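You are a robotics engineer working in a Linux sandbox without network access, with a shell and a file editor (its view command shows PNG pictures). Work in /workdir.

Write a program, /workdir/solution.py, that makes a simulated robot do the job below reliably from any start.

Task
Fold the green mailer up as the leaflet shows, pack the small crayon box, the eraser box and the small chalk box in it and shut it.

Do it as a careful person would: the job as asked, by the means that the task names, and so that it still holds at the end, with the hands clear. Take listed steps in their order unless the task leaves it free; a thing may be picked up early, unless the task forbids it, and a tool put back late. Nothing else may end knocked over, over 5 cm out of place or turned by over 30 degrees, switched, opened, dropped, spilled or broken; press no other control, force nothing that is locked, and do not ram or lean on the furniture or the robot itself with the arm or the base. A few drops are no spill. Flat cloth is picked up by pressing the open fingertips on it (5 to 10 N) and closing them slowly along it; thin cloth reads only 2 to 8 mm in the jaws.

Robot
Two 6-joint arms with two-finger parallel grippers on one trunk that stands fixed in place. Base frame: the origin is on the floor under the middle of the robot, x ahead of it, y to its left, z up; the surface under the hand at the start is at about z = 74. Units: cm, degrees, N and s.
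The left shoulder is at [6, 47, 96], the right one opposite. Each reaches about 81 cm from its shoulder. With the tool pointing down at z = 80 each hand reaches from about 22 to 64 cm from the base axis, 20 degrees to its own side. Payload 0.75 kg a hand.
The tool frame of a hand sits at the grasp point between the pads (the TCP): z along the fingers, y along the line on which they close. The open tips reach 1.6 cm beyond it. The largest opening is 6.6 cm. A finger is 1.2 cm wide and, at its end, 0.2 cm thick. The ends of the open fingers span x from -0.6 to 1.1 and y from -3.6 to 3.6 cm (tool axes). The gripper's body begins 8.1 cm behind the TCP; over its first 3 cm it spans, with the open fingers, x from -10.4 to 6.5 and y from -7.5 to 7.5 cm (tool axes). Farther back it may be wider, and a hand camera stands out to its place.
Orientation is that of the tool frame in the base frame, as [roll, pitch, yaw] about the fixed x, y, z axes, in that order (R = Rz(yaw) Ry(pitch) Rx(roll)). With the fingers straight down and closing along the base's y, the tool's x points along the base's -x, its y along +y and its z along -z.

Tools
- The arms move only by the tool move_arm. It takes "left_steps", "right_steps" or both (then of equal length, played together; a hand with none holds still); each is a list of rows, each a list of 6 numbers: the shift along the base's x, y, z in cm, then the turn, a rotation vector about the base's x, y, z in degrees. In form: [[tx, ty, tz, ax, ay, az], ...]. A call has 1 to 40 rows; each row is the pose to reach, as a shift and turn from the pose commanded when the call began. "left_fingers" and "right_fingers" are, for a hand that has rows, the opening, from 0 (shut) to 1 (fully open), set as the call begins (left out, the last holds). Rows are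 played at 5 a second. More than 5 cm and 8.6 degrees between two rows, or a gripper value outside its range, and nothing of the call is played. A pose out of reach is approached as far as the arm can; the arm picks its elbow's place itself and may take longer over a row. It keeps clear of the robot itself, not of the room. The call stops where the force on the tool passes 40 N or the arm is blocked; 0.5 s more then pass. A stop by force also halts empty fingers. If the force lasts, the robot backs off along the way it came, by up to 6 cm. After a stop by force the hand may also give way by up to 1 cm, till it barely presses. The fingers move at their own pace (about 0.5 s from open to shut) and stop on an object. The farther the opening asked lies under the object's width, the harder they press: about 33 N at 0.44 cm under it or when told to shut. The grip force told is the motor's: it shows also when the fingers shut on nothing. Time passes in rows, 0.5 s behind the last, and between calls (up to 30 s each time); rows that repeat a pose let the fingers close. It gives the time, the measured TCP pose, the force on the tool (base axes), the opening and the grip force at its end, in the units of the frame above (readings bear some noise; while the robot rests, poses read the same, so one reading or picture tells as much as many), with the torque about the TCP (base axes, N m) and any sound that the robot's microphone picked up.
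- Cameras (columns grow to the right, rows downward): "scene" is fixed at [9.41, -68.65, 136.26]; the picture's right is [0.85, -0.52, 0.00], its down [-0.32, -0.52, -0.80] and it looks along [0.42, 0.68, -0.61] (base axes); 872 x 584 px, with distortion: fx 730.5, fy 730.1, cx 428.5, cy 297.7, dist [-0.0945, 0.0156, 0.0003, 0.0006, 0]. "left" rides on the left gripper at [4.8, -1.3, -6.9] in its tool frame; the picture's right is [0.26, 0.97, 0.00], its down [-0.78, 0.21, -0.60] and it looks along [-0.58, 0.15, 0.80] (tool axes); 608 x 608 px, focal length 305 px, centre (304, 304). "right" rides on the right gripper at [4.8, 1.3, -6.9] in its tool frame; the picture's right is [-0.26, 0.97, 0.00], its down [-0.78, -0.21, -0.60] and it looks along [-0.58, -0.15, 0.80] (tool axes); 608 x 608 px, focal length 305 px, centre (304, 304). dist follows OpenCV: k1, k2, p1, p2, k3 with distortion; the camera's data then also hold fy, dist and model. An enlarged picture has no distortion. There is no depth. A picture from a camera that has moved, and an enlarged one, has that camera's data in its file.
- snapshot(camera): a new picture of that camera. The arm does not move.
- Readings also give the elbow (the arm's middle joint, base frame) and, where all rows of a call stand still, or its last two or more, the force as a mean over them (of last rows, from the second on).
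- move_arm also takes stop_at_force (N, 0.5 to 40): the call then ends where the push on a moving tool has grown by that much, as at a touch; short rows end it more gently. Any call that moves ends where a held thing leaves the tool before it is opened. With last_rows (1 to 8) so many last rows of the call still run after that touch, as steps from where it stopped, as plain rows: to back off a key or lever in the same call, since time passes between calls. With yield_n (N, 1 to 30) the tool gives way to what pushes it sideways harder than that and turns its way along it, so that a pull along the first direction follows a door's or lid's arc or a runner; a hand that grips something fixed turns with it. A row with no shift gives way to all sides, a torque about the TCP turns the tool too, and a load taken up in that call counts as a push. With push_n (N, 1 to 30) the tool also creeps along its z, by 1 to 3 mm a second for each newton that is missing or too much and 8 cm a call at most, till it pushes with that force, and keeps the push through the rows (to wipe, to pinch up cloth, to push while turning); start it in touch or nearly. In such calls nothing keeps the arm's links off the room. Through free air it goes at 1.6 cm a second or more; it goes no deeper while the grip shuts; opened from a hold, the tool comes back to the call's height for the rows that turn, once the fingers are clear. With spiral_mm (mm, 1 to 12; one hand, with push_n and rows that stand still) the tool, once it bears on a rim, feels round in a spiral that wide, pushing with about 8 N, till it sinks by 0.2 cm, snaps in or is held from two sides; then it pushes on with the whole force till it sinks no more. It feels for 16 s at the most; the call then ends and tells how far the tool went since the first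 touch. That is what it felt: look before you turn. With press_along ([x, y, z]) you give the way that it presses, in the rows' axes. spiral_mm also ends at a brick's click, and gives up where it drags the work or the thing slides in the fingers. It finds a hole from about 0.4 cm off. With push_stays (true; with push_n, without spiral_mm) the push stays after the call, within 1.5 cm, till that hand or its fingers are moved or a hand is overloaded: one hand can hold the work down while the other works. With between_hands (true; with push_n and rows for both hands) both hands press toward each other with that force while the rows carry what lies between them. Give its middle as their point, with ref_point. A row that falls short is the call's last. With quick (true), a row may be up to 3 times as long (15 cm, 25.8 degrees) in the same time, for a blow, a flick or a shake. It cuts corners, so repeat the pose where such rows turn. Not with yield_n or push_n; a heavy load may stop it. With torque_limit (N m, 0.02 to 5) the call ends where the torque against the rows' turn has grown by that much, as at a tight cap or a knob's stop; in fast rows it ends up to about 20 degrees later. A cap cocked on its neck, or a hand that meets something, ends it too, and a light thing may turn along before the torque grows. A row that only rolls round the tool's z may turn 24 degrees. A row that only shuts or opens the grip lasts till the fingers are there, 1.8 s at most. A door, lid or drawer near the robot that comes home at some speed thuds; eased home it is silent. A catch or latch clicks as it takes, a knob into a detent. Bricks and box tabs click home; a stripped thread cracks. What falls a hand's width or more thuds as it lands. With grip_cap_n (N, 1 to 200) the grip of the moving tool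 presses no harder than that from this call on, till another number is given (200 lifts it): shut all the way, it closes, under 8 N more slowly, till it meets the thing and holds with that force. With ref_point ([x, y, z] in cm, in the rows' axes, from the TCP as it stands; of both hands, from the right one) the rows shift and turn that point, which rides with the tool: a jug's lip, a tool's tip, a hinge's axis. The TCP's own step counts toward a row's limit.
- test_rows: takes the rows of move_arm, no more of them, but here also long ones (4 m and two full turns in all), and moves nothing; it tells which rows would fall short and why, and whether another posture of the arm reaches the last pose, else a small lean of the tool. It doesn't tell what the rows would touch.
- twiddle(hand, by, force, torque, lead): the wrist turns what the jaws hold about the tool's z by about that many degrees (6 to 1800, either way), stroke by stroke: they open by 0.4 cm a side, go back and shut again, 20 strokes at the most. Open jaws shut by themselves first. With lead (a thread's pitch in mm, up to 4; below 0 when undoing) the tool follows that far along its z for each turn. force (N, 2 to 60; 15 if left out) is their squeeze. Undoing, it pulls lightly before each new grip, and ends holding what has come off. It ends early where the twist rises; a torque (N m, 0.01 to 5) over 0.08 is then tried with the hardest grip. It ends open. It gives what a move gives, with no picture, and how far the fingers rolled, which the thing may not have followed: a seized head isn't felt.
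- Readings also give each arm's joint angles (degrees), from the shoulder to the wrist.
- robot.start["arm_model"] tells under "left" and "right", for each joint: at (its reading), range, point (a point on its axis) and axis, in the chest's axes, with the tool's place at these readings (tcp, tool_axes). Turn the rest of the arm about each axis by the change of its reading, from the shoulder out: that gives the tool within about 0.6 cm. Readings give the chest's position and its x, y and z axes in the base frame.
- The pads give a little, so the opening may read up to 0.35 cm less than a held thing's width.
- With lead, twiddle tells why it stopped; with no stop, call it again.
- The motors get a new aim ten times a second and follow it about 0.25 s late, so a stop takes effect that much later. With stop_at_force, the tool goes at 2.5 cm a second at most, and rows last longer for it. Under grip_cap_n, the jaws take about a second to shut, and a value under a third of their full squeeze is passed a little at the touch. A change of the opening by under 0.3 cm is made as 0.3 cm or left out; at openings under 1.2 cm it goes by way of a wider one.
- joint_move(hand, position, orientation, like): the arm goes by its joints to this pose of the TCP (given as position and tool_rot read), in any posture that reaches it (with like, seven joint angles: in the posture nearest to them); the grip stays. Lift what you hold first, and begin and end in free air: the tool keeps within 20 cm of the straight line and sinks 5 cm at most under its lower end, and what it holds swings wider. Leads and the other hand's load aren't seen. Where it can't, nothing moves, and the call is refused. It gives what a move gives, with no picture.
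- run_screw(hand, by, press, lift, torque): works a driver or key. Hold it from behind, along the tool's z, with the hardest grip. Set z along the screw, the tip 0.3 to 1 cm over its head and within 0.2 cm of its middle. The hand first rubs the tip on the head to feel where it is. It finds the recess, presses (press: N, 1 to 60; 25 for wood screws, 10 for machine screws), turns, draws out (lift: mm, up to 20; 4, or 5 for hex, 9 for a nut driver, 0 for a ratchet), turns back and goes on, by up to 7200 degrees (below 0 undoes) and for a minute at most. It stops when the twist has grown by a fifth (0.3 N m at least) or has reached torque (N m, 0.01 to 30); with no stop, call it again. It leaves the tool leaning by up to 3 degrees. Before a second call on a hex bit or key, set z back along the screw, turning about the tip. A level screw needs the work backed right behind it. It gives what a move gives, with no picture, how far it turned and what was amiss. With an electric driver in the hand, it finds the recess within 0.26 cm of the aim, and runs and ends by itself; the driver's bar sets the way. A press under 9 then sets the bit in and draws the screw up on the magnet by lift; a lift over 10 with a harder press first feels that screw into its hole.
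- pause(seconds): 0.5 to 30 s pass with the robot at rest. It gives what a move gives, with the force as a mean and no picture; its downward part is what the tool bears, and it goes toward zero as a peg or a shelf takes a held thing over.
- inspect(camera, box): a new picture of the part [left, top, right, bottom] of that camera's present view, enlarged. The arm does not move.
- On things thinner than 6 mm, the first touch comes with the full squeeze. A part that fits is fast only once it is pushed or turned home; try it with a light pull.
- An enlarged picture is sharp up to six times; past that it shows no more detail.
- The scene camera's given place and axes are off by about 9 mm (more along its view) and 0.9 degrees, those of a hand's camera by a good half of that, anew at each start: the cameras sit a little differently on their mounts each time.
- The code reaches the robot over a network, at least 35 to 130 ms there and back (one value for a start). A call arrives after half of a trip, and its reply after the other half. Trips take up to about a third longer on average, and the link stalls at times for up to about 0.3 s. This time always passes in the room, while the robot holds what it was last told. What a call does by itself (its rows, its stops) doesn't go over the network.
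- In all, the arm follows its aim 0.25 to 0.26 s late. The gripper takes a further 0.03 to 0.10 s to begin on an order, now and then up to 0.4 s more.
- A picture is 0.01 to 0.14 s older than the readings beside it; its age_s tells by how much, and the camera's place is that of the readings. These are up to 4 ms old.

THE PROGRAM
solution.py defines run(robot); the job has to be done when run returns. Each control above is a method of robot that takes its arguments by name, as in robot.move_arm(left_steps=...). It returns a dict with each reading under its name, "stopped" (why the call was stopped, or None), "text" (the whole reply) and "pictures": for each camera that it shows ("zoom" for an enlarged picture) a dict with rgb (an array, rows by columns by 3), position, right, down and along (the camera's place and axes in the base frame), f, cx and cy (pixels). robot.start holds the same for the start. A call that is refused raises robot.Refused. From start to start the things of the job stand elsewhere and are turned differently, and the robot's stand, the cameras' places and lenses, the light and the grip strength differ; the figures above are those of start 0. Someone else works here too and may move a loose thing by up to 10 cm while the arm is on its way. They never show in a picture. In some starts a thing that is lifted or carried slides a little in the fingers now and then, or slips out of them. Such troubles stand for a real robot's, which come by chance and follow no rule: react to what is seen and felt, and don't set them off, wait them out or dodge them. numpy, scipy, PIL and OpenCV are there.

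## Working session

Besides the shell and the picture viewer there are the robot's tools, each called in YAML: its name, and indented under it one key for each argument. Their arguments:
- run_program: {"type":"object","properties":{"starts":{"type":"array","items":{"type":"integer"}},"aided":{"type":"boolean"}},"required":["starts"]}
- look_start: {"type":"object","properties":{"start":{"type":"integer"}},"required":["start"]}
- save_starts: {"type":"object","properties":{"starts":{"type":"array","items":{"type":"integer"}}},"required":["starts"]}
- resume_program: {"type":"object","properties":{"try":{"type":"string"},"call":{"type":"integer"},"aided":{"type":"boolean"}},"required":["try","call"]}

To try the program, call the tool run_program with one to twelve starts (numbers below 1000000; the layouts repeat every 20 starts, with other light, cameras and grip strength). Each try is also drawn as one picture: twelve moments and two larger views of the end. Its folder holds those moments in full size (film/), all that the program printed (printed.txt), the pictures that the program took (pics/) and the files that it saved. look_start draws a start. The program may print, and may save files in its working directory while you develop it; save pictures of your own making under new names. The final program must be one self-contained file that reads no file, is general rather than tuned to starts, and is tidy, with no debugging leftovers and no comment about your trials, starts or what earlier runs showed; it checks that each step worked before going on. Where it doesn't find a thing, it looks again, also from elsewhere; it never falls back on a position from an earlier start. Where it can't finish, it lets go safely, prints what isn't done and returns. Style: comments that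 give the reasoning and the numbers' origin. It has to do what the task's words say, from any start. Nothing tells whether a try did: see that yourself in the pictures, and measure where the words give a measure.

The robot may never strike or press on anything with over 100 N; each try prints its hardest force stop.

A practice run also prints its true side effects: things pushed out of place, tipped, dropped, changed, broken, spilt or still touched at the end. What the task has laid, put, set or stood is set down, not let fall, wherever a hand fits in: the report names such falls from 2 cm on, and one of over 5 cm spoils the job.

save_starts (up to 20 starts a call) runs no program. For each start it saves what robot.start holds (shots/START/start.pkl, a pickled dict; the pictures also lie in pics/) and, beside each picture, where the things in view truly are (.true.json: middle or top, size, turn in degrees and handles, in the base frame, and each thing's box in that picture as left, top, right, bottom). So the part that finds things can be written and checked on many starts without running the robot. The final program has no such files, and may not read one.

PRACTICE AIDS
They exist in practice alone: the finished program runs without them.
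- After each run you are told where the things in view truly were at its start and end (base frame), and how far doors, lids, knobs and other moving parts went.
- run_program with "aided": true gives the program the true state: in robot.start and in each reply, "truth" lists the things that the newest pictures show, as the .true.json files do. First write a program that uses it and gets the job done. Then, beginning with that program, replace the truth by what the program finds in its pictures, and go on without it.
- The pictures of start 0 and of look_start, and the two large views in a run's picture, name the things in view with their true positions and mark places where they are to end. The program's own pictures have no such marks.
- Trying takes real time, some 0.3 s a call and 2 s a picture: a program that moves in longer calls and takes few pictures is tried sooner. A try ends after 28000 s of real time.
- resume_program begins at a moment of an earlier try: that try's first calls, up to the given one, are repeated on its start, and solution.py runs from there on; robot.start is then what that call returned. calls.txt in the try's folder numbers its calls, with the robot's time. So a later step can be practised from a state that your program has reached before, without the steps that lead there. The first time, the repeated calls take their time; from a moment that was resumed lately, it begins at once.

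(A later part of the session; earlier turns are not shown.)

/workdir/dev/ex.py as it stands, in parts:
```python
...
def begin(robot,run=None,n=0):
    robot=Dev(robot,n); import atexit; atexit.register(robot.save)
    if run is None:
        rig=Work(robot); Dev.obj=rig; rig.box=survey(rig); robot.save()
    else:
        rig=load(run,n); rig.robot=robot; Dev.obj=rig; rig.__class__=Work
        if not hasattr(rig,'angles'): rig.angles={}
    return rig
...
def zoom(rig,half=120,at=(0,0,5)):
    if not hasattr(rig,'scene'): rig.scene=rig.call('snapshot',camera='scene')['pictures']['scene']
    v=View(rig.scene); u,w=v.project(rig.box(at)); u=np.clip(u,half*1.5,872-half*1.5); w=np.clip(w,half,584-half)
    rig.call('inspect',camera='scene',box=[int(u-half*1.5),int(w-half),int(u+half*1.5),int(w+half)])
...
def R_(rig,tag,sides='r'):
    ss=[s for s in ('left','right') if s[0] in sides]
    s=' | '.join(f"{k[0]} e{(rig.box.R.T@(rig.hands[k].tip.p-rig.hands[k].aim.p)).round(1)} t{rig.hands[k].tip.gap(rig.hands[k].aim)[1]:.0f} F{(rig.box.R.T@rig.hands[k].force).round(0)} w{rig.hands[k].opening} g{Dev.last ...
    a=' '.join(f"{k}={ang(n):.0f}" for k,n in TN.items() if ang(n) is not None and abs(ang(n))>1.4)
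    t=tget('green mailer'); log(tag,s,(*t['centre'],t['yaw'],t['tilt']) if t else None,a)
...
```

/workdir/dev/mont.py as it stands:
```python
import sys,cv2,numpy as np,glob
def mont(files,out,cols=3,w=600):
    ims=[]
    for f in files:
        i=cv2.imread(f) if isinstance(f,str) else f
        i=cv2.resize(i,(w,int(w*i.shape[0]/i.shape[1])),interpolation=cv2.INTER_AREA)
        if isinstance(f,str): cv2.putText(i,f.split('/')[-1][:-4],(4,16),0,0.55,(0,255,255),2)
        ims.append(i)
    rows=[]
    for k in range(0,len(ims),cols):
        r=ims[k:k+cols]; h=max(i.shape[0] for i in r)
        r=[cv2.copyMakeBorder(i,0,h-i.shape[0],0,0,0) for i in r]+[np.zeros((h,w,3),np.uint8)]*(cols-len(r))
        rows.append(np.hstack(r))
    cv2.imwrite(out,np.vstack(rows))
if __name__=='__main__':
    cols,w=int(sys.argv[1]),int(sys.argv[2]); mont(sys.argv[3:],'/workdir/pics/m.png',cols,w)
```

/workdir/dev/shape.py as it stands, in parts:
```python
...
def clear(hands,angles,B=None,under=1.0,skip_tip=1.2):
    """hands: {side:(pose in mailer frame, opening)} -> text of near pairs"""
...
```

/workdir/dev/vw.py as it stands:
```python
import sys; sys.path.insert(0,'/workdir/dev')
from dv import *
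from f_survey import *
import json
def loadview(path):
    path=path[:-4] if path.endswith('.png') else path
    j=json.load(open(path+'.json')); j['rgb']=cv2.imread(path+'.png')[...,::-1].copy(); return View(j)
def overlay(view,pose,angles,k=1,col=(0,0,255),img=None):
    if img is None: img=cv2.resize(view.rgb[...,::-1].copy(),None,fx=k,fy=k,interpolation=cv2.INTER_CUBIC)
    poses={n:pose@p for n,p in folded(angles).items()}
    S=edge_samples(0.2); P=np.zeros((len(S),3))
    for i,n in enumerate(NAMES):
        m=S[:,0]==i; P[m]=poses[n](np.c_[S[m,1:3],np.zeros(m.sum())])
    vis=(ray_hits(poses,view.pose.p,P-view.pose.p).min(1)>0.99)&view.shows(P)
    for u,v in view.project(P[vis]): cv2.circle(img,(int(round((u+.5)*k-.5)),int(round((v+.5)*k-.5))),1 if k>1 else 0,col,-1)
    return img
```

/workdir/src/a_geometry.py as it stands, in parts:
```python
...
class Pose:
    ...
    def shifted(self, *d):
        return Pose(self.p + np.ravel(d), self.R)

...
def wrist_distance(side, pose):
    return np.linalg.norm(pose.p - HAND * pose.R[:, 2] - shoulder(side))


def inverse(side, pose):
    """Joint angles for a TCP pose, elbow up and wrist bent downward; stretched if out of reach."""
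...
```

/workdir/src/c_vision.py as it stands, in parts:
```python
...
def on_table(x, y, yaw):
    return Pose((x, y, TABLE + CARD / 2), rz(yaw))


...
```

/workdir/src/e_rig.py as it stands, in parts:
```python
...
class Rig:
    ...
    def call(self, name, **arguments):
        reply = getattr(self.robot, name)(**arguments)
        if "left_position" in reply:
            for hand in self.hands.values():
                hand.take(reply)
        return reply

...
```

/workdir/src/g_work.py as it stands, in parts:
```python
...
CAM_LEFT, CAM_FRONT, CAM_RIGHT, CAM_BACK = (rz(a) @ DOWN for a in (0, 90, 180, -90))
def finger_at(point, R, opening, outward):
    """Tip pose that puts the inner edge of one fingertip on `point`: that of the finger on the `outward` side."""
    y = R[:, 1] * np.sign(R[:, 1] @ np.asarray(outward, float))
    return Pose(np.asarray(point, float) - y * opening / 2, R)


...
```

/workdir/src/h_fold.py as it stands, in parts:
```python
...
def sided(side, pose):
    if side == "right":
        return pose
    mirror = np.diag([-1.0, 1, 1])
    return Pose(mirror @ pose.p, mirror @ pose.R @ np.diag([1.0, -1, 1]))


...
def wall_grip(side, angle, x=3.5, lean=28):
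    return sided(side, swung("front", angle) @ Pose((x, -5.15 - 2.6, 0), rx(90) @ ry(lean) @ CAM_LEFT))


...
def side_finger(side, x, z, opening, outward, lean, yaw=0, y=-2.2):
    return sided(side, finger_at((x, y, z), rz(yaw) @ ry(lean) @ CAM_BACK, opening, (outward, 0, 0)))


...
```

View /workdir/pics/m.png

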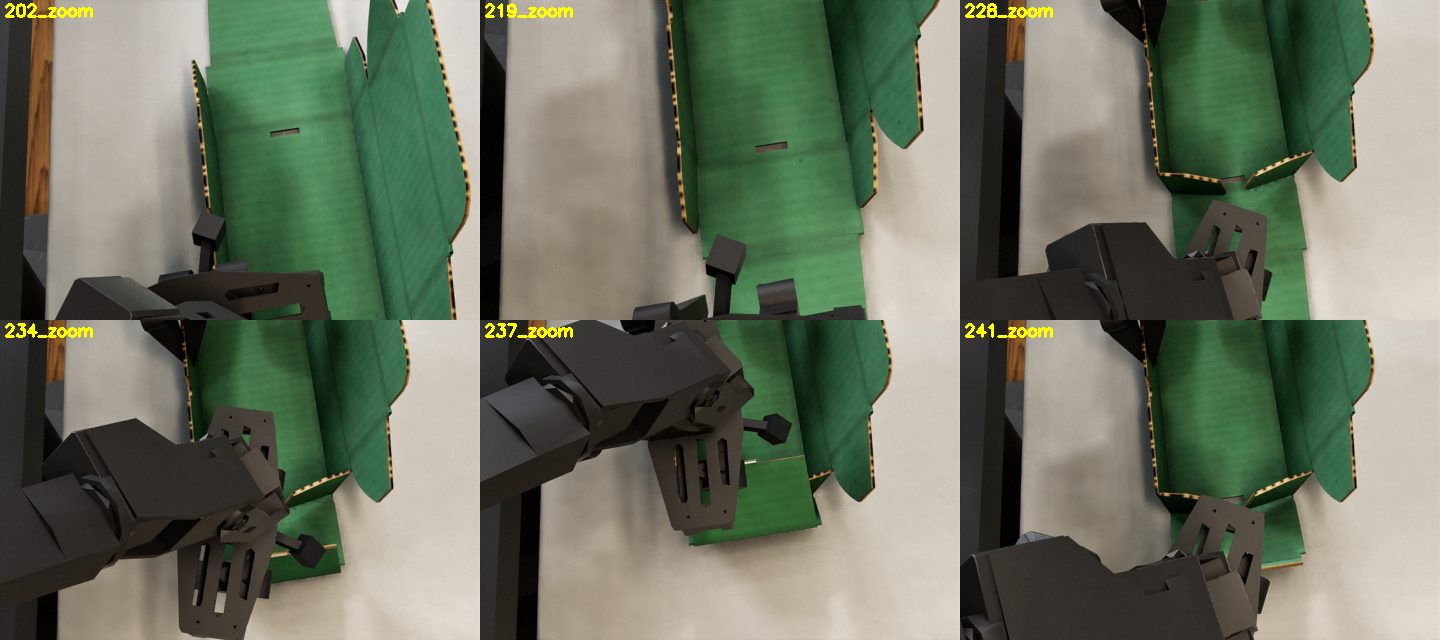

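```bash
cd /workdir; cat > solution.py <<'E'
import sys; sys.path.insert(0,'/workdir/dev')
from ex import *
def run(robot):
    rig=begin(robot,'036',192)
    rig.go({'left':wall_grip('left',84).shifted(0,0,-1.2)},step=1)
    F=lambda x,z,w=6.6,lean=0,yaw=0: side_finger('right',x,z,w,-1,lean,yaw,-1.5)
    rig.go({'right':[F(19.5,13,yaw=-20),F(19,4.8,yaw=-20)]},fingers={'right':6.6},free=True); zoom(rig,70,(13,1,4)); R_(rig,'pre','lr')
    for x,z,l,y in ((15,5.6,0,-10),(13,7.2,0,0),(10.5,8,0,0),(8.3,7.9,0,0),(6.6,7.2,-3,0),(5.8,6.3,-5,0),(5.8,5.2,-3,0)):
        rig.go({'right':F(x,z,6.6,l,y)},step=1.5); R_(rig,f'{x},{z}')
        if x in (10.5,6.6): zoom(rig,70,(9,1,5))
    rig.go({'right':F(5.8,5.0,3.9)},fingers={'right':3.9},step=1); R_(rig,'3.9'); zoom(rig,70,(9,1,5))
    rig.go({'right':F(6.0,2.6,3.9)},step=1); R_(rig,'down','lr')
    rig.go({'right':F(7.3,2.4,2.4)},fingers={'right':2.4},step=1); R_(rig,'2.4')
    rig.go({'right':F(8.5,2.4,0.95)},fingers={'right':0},step=1,rest=4); R_(rig,'shut','lr'); zoom(rig,70,(9,1,5))
    rig.call('pause',seconds=2); R_(rig,'held')
    rig.go({'right':F(8.5,2.4,0.95)},fingers={'right':2.2},rest=2); R_(rig,'open')
    rig.go({'right':[F(8.5,11,0.95),F(20,11,0.95)]},free=True); zoom(rig,70,(9,1,5)); R_(rig,'out')
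E
```

```text
(no output)
```

resume_program:
  try: "036_start2"
  call: 192
  aided: true

```text
start 2: the program ran to its end; ended at 569 s after 22 calls; force stops 0; side effects: kit mailer front is still touched; kit mailer right inner is still touched; picture: runs/037_start2/film.png
truly, at the start (base frame, cm): green mailer middle [34.3, -12.4, 74.1], turned -92.0 degrees; small crayon box middle [48.3, 23.2, 75.2], turned -99.0 degrees; green mailer inside top [34.7, -12.4, 74.3], turned -92.0 degrees; eraser box middle [39.9, 25.0, 75.2], turned -99.0 degrees; small chalk box middle [32.1, 26.8, 75.2], turned -99.0 degrees; green mailer left front ear middle [26.8, -0.9, 74.1], turned to -0.0 degrees (shut 90.0, open 0.0); green mailer front wall middle [26.3, -12.2, 74.1], turned to 0.0 degrees (shut 90.0, open 0.0); green mailer left outer wall middle [34.7, -0.1, 74.1], turned to -0.0 degrees (shut 90.0, open 0.0); green mailer left wall top middle [34.8, 3.1, 74.1], turned to -0.0 degrees (shut 90.0, open 0.0); green mailer left inner wall middle [34.9, 6.2, 74.1], turned to -0.0 degrees (shut 90.0, open 0.0); green mailer left back ear middle [42.6, -1.4, 74.1], turned to 0.0 degrees (shut 90.0, open 0.0); green mailer back wall middle [42.4, -12.6, 74.1], turned to -0.0 degrees (shut 90.0, open 0.0); green mailer right front ear middle [26.1, -23.4, 74.1], turned to -0.0 degrees (shut 90.0, open 0.0); green mailer right outer wall middle [34.0, -24.6, 74.1], turned to -0.0 degrees (shut 90.0, open 0.0); supply tray middle [39.9, 25.0, 74.5], turned -102.0 degrees; green mailer right wall top middle [33.9, -27.9, 74.1], turned to -0.0 degrees (shut 90.0, open 0.0)
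truly, at the end (base frame, cm): green mailer middle [36.3, -14.2, 74.1], turned -88.0 degrees; small crayon box middle [48.3, 23.2, 75.2], turned -99.0 degrees; green mailer inside top [36.7, -14.2, 74.3], turned -88.0 degrees; eraser box middle [39.9, 25.0, 75.2], turned -99.0 degrees; small chalk box middle [32.1, 26.8, 75.2], turned -99.0 degrees; green mailer right inner wall middle [36.7, -25.1, 80.9], turned to 72.2 degrees (shut 90.0, open 0.0); green mailer front wall middle [30.8, -14.5, 77.0], turned to 83.6 degrees (shut 90.0, open 0.0); green mailer left front ear middle [32.6, -4.9, 77.1], turned to 78.4 degrees (shut 90.0, open 0.0); green mailer right wall top middle [36.8, -27.3, 79.0], turned to 21.8 degrees (shut 90.0, open 0.0); green mailer right outer wall middle [36.8, -25.4, 76.4], turned to 51.0 degrees (shut 90.0, open 0.0); green mailer right back ear middle [40.5, -23.6, 77.4], turned to 76.6 degrees (shut 90.0, open 0.0); green mailer left outer wall middle [35.8, -2.0, 74.2], turned to 0.6 degrees (shut 90.0, open 0.0); green mailer right lid wing middle [45.0, -24.2, 84.5], turned to 0.4 degrees (shut 90.0, open 0.0); green mailer left back ear middle [39.8, -4.5, 77.4], turned to 73.6 degrees (shut 90.0, open 0.0); green mailer back wall middle [42.3, -14.0, 76.9], turned to 73.4 degrees (shut 90.0, open 0.0); green mailer left wall top middle [35.7, 1.2, 74.2], turned to 0.0 degrees (shut 90.0, open 0.0)
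truly, parts that move: green mailer left front ear turns from 90 (shut) to 0 (open) degrees: -0 at the start, -4.7 to 137.6 on the way, 78.4 at the end; green mailer front wall turns from 90 (shut) to 0 (open) degrees: 0 at the start, 0 to 87.6 on the way, 83.6 at the end; green mailer left outer wall turns from 90 (shut) to 0 (open) degrees: -0 at the start, -0 to 0.8 on the way, 0.6 at the end; green mailer left wall top turns from 90 (shut) to 0 (open) degrees: -0 at the start, -0 to -0 on the way, 0 at the end; green mailer left inner wall turns from 90 (shut) to 0 (open) degrees: -0 at the start, -0 to -0 on the way, -0 at the end; green mailer left back ear turns from 90 (shut) to 0 (open) degrees: 0 at the start, -1.2 to 129.3 on the way, 73.6 at the end; green mailer back wall turns from 90 (shut) to 0 (open) degrees: -0 at the start, -0 to 79.2 on the way, 73.4 at the end; green mailer right front ear turns from 90 (shut) to 0 (open) degrees: -0 at the start, -4.7 to 135.7 on the way, 81.1 at the end
```

```bash
cd /workdir; dev/lg 260 | sed 's/earFL=[0-9]* //; s/earBL=[0-9]* //'; d=$(ls -d runs/[0-9]* | tail -1); python3 dev/mont.py 3 480 $d/pics/*zoom.png
```

```text
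037_start2
[195] pre l e[0.5 0.1 1.2] t2 F[-8. -3. 12.] w0.18 g33 | r e[0. 0. 0.] t0 F[-0. 1. 2.] w6.59 g0 (36.3, -14.0, 74.2, -87.0, 0) front=84 back=74 earFR=78 earBR=77 outerR=21 topR=2 innerR=54
[196] 15,5.6 r e[0.1 0.1 -0.1] t0 F[3. -3. 2.] w6.59 g0 (36.3, -14.0, 74.2, -87.0, 0) front=84 back=74 earFR=78 earBR=77 outerR=31 topR=6 innerR=74
[197] 13,7.2 r e[0. 0.1 0.1] t0 F[2. -0. -2.] w6.59 g0 (36.3, -14.0, 74.2, -87.0, 0) front=84 back=74 earFR=81 earBR=77 outerR=49 topR=5 innerR=62
[198] 10.5,8 r e[0.2 0. -0.1] t1 F[3. -3. 1.] w6.59 g0 (36.3, -14.0, 74.1, -87.0, 0) front=84 back=73 earFR=85 earBR=80 outerR=65 topR=6 innerR=64
[200] 8.3,7.9 r e[0.2 -0. -0.] t0 F[4. -2. 2.] w6.59 g0 (36.3, -14.0, 74.1, -87.0, 0) front=84 back=73 earFR=88 earBR=86 outerR=79 topR=6 innerR=64
[201] 6.6,7.2 r e[0.1 0. -0.] t0 F[4. -2. 1.] w6.59 g0 (36.3, -14.1, 74.1, -87.0, 0) front=84 back=73 earFR=90 earBR=90 outerR=90 topR=7 innerR=69
[203] 5.8,6.3 r e[0.2 0.1 0.1] t0 F[3. -3. 3.] w6.59 g0 (36.3, -14.1, 74.1, -87.0, 0) front=84 back=73 earFR=90 earBR=90 outerR=90 topR=10 innerR=81
[204] 5.8,5.2 r e[-0.1 0.1 0.1] t0 F[-1. 2. 3.] w6.61 g0 (36.3, -14.1, 74.1, -87.0, 0) front=84 back=73 earFR=90 earBR=90 outerR=90 topR=11 innerR=95
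[205] 3.9 r e[0.1 0. 0.1] t1 F[5. -3. 4.] w3.94 g2 (36.3, -14.1, 74.1, -87.0, 0) front=84 back=73 earFR=95 earBR=92 outerR=91 topR=9 innerR=100
[207] down l e[0.5 0.1 1.2] t2 F[-7. -2. 12.] w0.18 g33 | r e[0. 0.2 0.1] t0 F[-0. 1. 4.] w3.92 g1 (36.3, -14.1, 74.1, -87.0, 0) front=84 back=73 earFR=90 earBR=90 outerR=90 topR=9 innerR=126
[208] 2.4 r e[0.1 0.2 0.2] t0 F[-2. 2. 2.] w2.54 g6 (36.3, -14.1, 74.1, -87.0, 0) front=84 back=73 earFR=90 earBR=90 outerR=90 topR=26 innerR=125
[209] shut l e[0.6 0.1 1.2] t2 F[-6. -2. 11.] w0.18 g33 | r e[0.1 0.2 0.2] t0 F[-1. 2. 2.] w1.49 g27 (36.3, -14.1, 74.1, -87.0, 0) front=84 back=73 earFR=90 earBR=90 outerR=90 topR=42 innerR=124
[211] held r e[0.2 0.2 0.2] t0 F[-0. 3. 2.] w1.4 g24 (36.3, -14.1, 74.1, -87.0, 0) front=84 back=74 earFR=90 earBR=90 outerR=90 topR=44 innerR=124
[212] open r e[-0.1 0.1 0.4] t1 F[-1. 1. 1.] w2.29 g3 (36.3, -14.1, 74.1, -87.0, 0) front=84 back=74 earFR=90 earBR=90 outerR=90 topR=34 innerR=121
[213] STOPPED stopped in row 4 (right hand): the held thing left the tool; the commanded pose is now the measured one
[214] out r e[0. 0. 0.] t0 F[-1. 2. 1.] w2.2 g0 (36.3, -14.2, 74.1, -88.0, 0) front=84 back=73 earFR=81 earBR=77 outerR=51 topR=22 innerR=72
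```

View /workdir/pics/m.png

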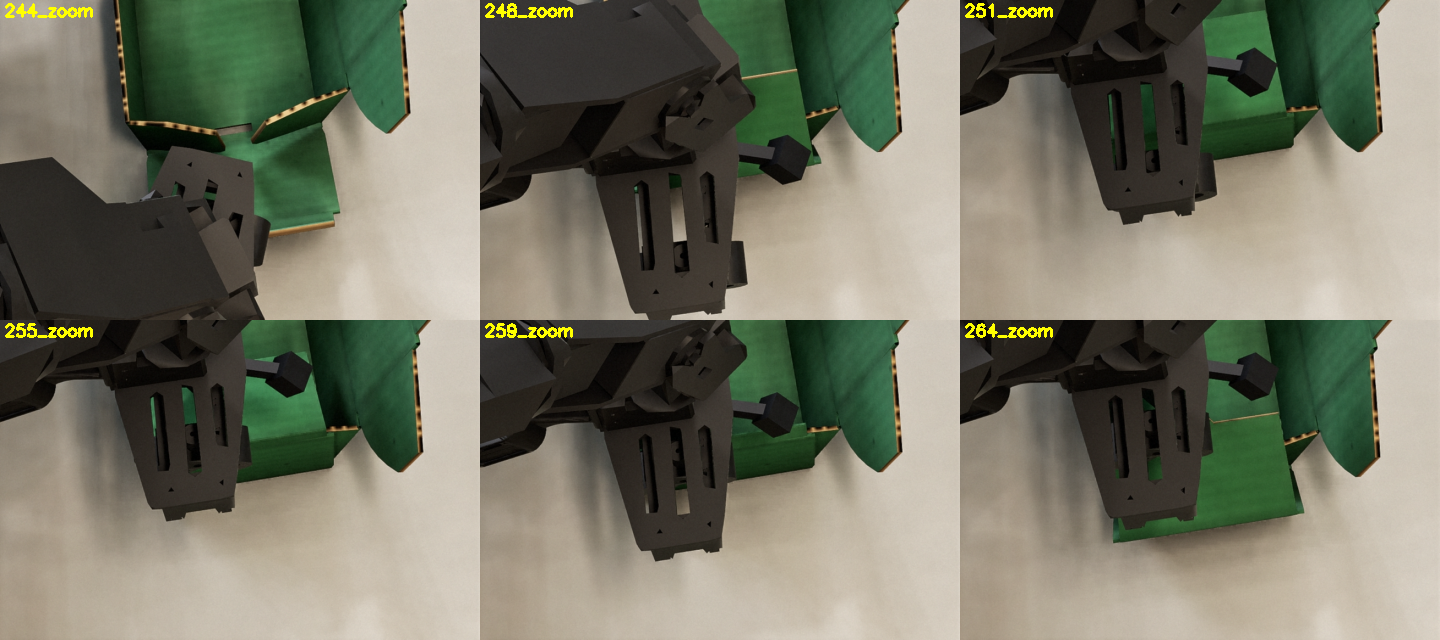

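```bash
cd /workdir; cat > solution.py <<'E'
import sys; sys.path.insert(0,'/workdir/dev')
from ex import *
def run(robot):
    rig=begin(robot,'037',212)
    F=lambda x,z,w=6.6,lean=0,yaw=0: side_finger('right',x,z,w,-1,lean,yaw,-1.5)
    rig.go({'right':F(6.0,2.6,3.9)},fingers={'right':3.9},step=1); R_(rig,'3.9')
    rig.go({'right':F(5.8,5.5,3.9)},step=1); R_(rig,'up')
    rig.go({'right':F(5.8,7.0,3.9)},step=1); R_(rig,'up')
    rig.go({'right':F(5.8,5.0,3.9)},step=1); R_(rig,'down')
    rig.go({'right':F(6.0,2.6,3.9)},step=1); R_(rig,'down')
    rig.go({'right':F(7.3,2.4,2.4)},fingers={'right':2.4},step=1); R_(rig,'2.4')
    rig.go({'right':F(8.0,2.4,1.7)},fingers={'right':1.7},step=1); R_(rig,'1.7')
    rig.go({'right':F(8.0,1.2,1.7)},step=1); R_(rig,'drag')
    rig.go({'right':F(8.5,1.2,0.95)},fingers={'right':0},step=1,rest=4); R_(rig,'shut')
    rig.go({'right':F(8.5,0.3,0.95)},step=1); R_(rig,'drag')
    rig.go({'right':F(8.5,1.0,0.95)},fingers={'right':3},rest=2); R_(rig,'open')
    rig.go({'right':F(8.5,4,0.95)}); R_(rig,'up')
E
```

```text
(no output)
```

resume_program:
  try: "037_start2"
  call: 212
  aided: true

```text
start 2: the program ran to its end; ended at 584 s after 12 calls; force stops 2, the hardest at 44 N; side effects: kit mailer front is still touched; kit mailer right inner is still touched; picture: runs/038_start2/film.png
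truly, at the start (base frame, cm): green mailer middle [34.3, -12.4, 74.1], turned -92.0 degrees; small crayon box middle [48.3, 23.2, 75.2], turned -99.0 degrees; green mailer inside top [34.7, -12.4, 74.3], turned -92.0 degrees; eraser box middle [39.9, 25.0, 75.2], turned -99.0 degrees; small chalk box middle [32.1, 26.8, 75.2], turned -99.0 degrees; green mailer left front ear middle [26.8, -0.9, 74.1], turned to -0.0 degrees (shut 90.0, open 0.0); green mailer front wall middle [26.3, -12.2, 74.1], turned to 0.0 degrees (shut 90.0, open 0.0); green mailer left outer wall middle [34.7, -0.1, 74.1], turned to -0.0 degrees (shut 90.0, open 0.0); green mailer left wall top middle [34.8, 3.1, 74.1], turned to -0.0 degrees (shut 90.0, open 0.0); green mailer left inner wall middle [34.9, 6.2, 74.1], turned to -0.0 degrees (shut 90.0, open 0.0); green mailer left back ear middle [42.6, -1.4, 74.1], turned to 0.0 degrees (shut 90.0, open 0.0); green mailer back wall middle [42.4, -12.6, 74.1], turned to -0.0 degrees (shut 90.0, open 0.0); green mailer right front ear middle [26.1, -23.4, 74.1], turned to -0.0 degrees (shut 90.0, open 0.0); green mailer right outer wall middle [34.0, -24.6, 74.1], turned to -0.0 degrees (shut 90.0, open 0.0); supply tray middle [39.9, 25.0, 74.5], turned -102.0 degrees; green mailer right wall top middle [33.9, -27.9, 74.1], turned to -0.0 degrees (shut 90.0, open 0.0)
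truly, at the end (base frame, cm): green mailer middle [36.4, -14.6, 74.3], turned -88.0 degrees; small crayon box middle [48.3, 23.2, 75.2], turned -99.0 degrees; green mailer inside top [36.8, -14.6, 74.5], turned -88.0 degrees; eraser box middle [39.9, 25.0, 75.2], turned -99.0 degrees; small chalk box middle [32.1, 26.8, 75.2], turned -99.0 degrees; green mailer right inner wall middle [36.8, -22.9, 79.8], turned to 96.3 degrees (shut 90.0, open 0.0); green mailer front wall middle [31.0, -14.9, 77.2], turned to 83.0 degrees (shut 90.0, open 0.0); green mailer right wall top middle [36.9, -25.7, 80.0], turned to 22.6 degrees (shut 90.0, open 0.0); green mailer left front ear middle [32.8, -5.4, 77.5], turned to 78.4 degrees (shut 90.0, open 0.0); green mailer right outer wall middle [36.8, -24.8, 76.9], turned to 73.9 degrees (shut 90.0, open 0.0); green mailer right back ear middle [40.1, -23.7, 77.2], turned to 86.2 degrees (shut 90.0, open 0.0); green mailer right lid wing middle [43.3, -24.9, 84.9], turned to 0.4 degrees (shut 90.0, open 0.0); green mailer left outer wall middle [36.0, -2.4, 74.6], turned to 0.6 degrees (shut 90.0, open 0.0); green mailer left back ear middle [39.4, -5.0, 77.5], turned to 73.6 degrees (shut 90.0, open 0.0); green mailer back wall middle [41.9, -14.5, 77.2], turned to 83.0 degrees (shut 90.0, open 0.0); green mailer lid middle [42.9, -14.6, 85.0], turned to -0.1 degrees (shut 90.0, open 0.0)
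truly, parts that move: green mailer left front ear turns from 90 (shut) to 0 (open) degrees: -0 at the start, -0 to 78.4 on the way, 78.4 at the end; green mailer front wall turns from 90 (shut) to 0 (open) degrees: 0 at the start, 0 to 83.9 on the way, 83 at the end; green mailer left outer wall turns from 90 (shut) to 0 (open) degrees: -0 at the start, -0 to 0.7 on the way, 0.6 at the end; green mailer left wall top turns from 90 (shut) to 0 (open) degrees: -0 at the start, -0 to -0 on the way, 0 at the end; green mailer left inner wall turns from 90 (shut) to 0 (open) degrees: -0 at the start, -0 to -0 on the way, -0 at the end; green mailer left back ear turns from 90 (shut) to 0 (open) degrees: 0 at the start, 0 to 73.6 on the way, 73.6 at the end; green mailer back wall turns from 90 (shut) to 0 (open) degrees: -0 at the start, -0 to 88.6 on the way, 83 at the end; green mailer right front ear turns from 90 (shut) to 0 (open) degrees: -0 at the start, -0 to -0 on the way, -0 at the end
```

```bash
cd /workdir; dev/lg 260 | sed 's/earFL=[0-9]* //; s/earBL=[0-9]* //'
```

```text
038_start2
[213] 3.9 r e[0.1 0. -0.] t1 F[5. -3. 2.] w3.91 g1 (36.3, -14.1, 74.1, -87.0, 0) front=84 back=74 earBR=89 outerR=90 topR=30 innerR=109
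[214] up r e[0.3 -0.1 -0.2] t1 F[2. -0. -3.] w3.91 g1 (36.3, -14.1, 74.2, -87.0, 0) front=84 back=74 earBR=90 outerR=90 topR=23 innerR=84
[215] up r e[0. -0. -0.1] t0 F[1. 1. -2.] w3.89 g1 (36.3, -14.1, 74.1, -87.0, 0) front=84 back=74 earBR=79 outerR=62 topR=22 innerR=75
[216] down r e[-0.5 0.1 1.] t1 F[1. -3. 22.] w3.89 g1 (36.3, -14.1, 74.1, -87.0, 0) front=84 back=73 earBR=87 outerR=62 topR=26 innerR=88
[217] STOPPED stopped in row 4 (right hand): the force on the tool passed its limit at 41 N (the readings are from after the stop); the commanded pose is now the measured one
[217] down r e[0. 0. 0.] t0 F[0. 1. 4.] w3.85 g0 (36.4, -14.2, 74.1, -87.0, 0) front=84 back=78 earBR=130 outerR=78 topR=24 innerR=88
[218] 2.4 r e[-2.9 0.3 3.1] t5 F[-8. -8. 30.] w2.21 g0 (36.4, -14.2, 74.2, -87.0, 0) front=83 back=79 earBR=94 outerR=76 topR=15 innerR=101
[219] 1.7 r e[-3.2 0.3 2.9] t5 F[-11. -3. 19.] w1.55 g0 (36.4, -14.2, 74.2, -87.0, 0) front=83 back=80 earBR=101 outerR=78 topR=14 innerR=101
[220] drag r e[-3.8 0.3 3.7] t7 F[-13. -11. 34.] w1.48 g0 (36.5, -14.2, 74.2, -88.0, 0) front=83 back=84 earBR=120 outerR=86 topR=13 innerR=102
[221] shut r e[-3.6 0.4 3.2] t6 F[-11. -6. 23.] w0.0 g26 (36.5, -14.2, 74.1, -88.0, 0) front=83 back=89 earBR=135 outerR=92 topR=15 innerR=100
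[222] STOPPED stopped in row 2 (right hand): the force on the tool passed its limit at 44 N (the readings are from after the stop); the commanded pose is now the measured one
[222] drag r e[0. 0. 0.] t0 F[-0. -0. 2.] w0.0 g0 (36.5, -14.3, 74.2, -88.0, 0) front=83 back=88 earBR=125 outerR=86 topR=21 innerR=94
[223] open r e[-4.6 0.4 3.8] t8 F[-15. -8. 32.] w2.7 g0 (36.5, -14.3, 74.2, -88.0, 0) front=83 back=85 earBR=100 outerR=80 topR=11 innerR=108
[224] up r e[-1.6 0.9 1.7] t3 F[-7. 2. 4.] w2.93 g0 (36.4, -14.6, 74.3, -88.0, 1) front=83 back=83 earBR=86 outerR=74 topR=22 innerR=96
```

```bash
cd /workdir; cat > /tmp/e4.py <<'E'
from shape import *
from h_fold import *
def q(side,B,T):
    tool=B@T@NOMINAL_TIP.inv(); return f'd{wrist_distance(side,tool):.0f} {inverse(side,tool)[3:].round()}'
def qs(side,T): return ' '.join(q(side,B,T) for B in (on_table(36,-12,-90),on_table(36,-20,-90)))
for side in ('right','left'):
  for nm,C in (('back',CAM_BACK),('front',CAM_FRONT)):
    o=OTHER[side]; A={'front':84,'back':80}; H=wall_grip(o,84); print(side,nm)
    for x,z,lean,yaw in ((24.5,2.2,45,0),(19,3.5,45,0),(15,8.6,45,0),(9.4,10.3,45,0),(5,6.8,45,0),(9.4,10.3,20,0),(5,6.8,20,0)):
        T=sided(side,finger_at((x,-1.5,z),rz(yaw)@ry(lean)@C,5,(1,0,0))); print('  ',x,z,lean,qs(side,T),clear({side:(T,5),o:(H,0.3)},A,under=0.9,skip_tip=2.5).replace(o[0]+'.f-1-front','').replace(o[0]+'.f+1-front',''))
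E
dev/py /tmp/e4.py | sed 's/  */ /g'
```

```text
right back
 24.5 2.2 45 d28 [ 65. 51. 118.] d30 [ 51. 57. 117.] :0.3 :0.3
 19 3.5 45 d28 [ 72. 48. 123.] d29 [ 59. 54. 120.] :0.3 :0.3
 15 8.6 45 d29 [ 68. 48. 139.] d28 [ 58. 56. 133.] :0.3 :0.3
 9.4 10.3 45 d31 [ 69. 44. 149.] d29 [ 63. 52. 142.] :0.3 :0.3
 5 6.8 45 d33 [ 79. 38. 143.] d29 [ 73. 45. 136.] :0.3 :0.3
 9.4 10.3 20 d36 [ 24. 42. -161.] d32 [ 27. 44. -175.] :0.3 :0.3
 5 6.8 20 d38 [ 25. 37. -157.] d33 [ 30. 36. -172.] :0.3 :0.3 hands:2.5
right front
 24.5 2.2 45 d29 [ 64. 51. -61.] d31 [ 51. 58. -62.] :0.3 :0.3
 19 3.5 45 d29 [ 71. 48. -56.] d29 [ 58. 55. -59.] :0.3 :0.3
 15 8.6 45 d30 [ 67. 48. -40.] d29 [ 58. 56. -46.] :0.3 :0.3
 9.4 10.3 45 d32 [ 69. 45. -31.] d30 [ 62. 52. -38.] :0.3 :0.3
 5 6.8 45 d33 [ 78. 39. -36.] d30 [ 72. 45. -43.] :0.3 :0.3
 9.4 10.3 20 d37 [24. 43. 19.] d33 [27. 44. 5.] :0.3 :0.3
 5 6.8 20 d39 [25. 37. 22.] d34 [29. 37. 8.] r.d405-tuck:-0.1 :0.3 :0.3 hands:2.7
left back
 24.5 2.2 45 d35 [ 90. 35. 136.] d40 [ 86. 30. 150.] :0.3 :0.3
 19 3.5 45 d39 [ 86. 31. 148.] d44 [ 76. 28. 166.] :0.3 :0.3
 15 8.6 45 d42 [ 69. 31. 170.] d48 [ 57. 30. -171.] :0.3 :0.3
 9.4 10.3 45 d46 [ 58. 31. -173.] d53 [ 43. 34. -153.] :0.3 :0.3
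 5 6.8 45 d49 [ 56. 29. -169.] d56 [ 38. 35. -145.] :0.3 :0.3
 9.4 10.3 20 d54 [ 13. 56. -128.] d60 [ 10. 77. -119.] :0.3 :0.3
 5 6.8 20 d57 [ 12. 59. -124.] d64 [ 9. 78. -117.] :0.3 :0.3 hands:2.6
left front
 24.5 2.2 45 d36 [ 89. 35. -43.] d41 [ 85. 30. -29.] :0.3 :0.3
 19 3.5 45 d39 [ 84. 32. -31.] d45 [ 74. 28. -13.] :0.3 :0.3
 15 8.6 45 d42 [68. 32. -9.] d48 [56. 31. 10.] :0.3 :0.3
 9.4 10.3 45 d46 [57. 32. 8.] d53 [43. 35. 27.] :0.3 :0.3
 5 6.8 45 d50 [56. 30. 11.] d56 [38. 36. 35.] :0.3 :0.3
 9.4 10.3 20 d54 [13. 57. 52.] d61 [10. 82. 61.] :0.3 :0.3
 5 6.8 20 d57 [12. 60. 55.] d64 [ 9. 78. 63.] l.d405-tuck:-0.1 :0.3 :0.3 hands:2.8
```

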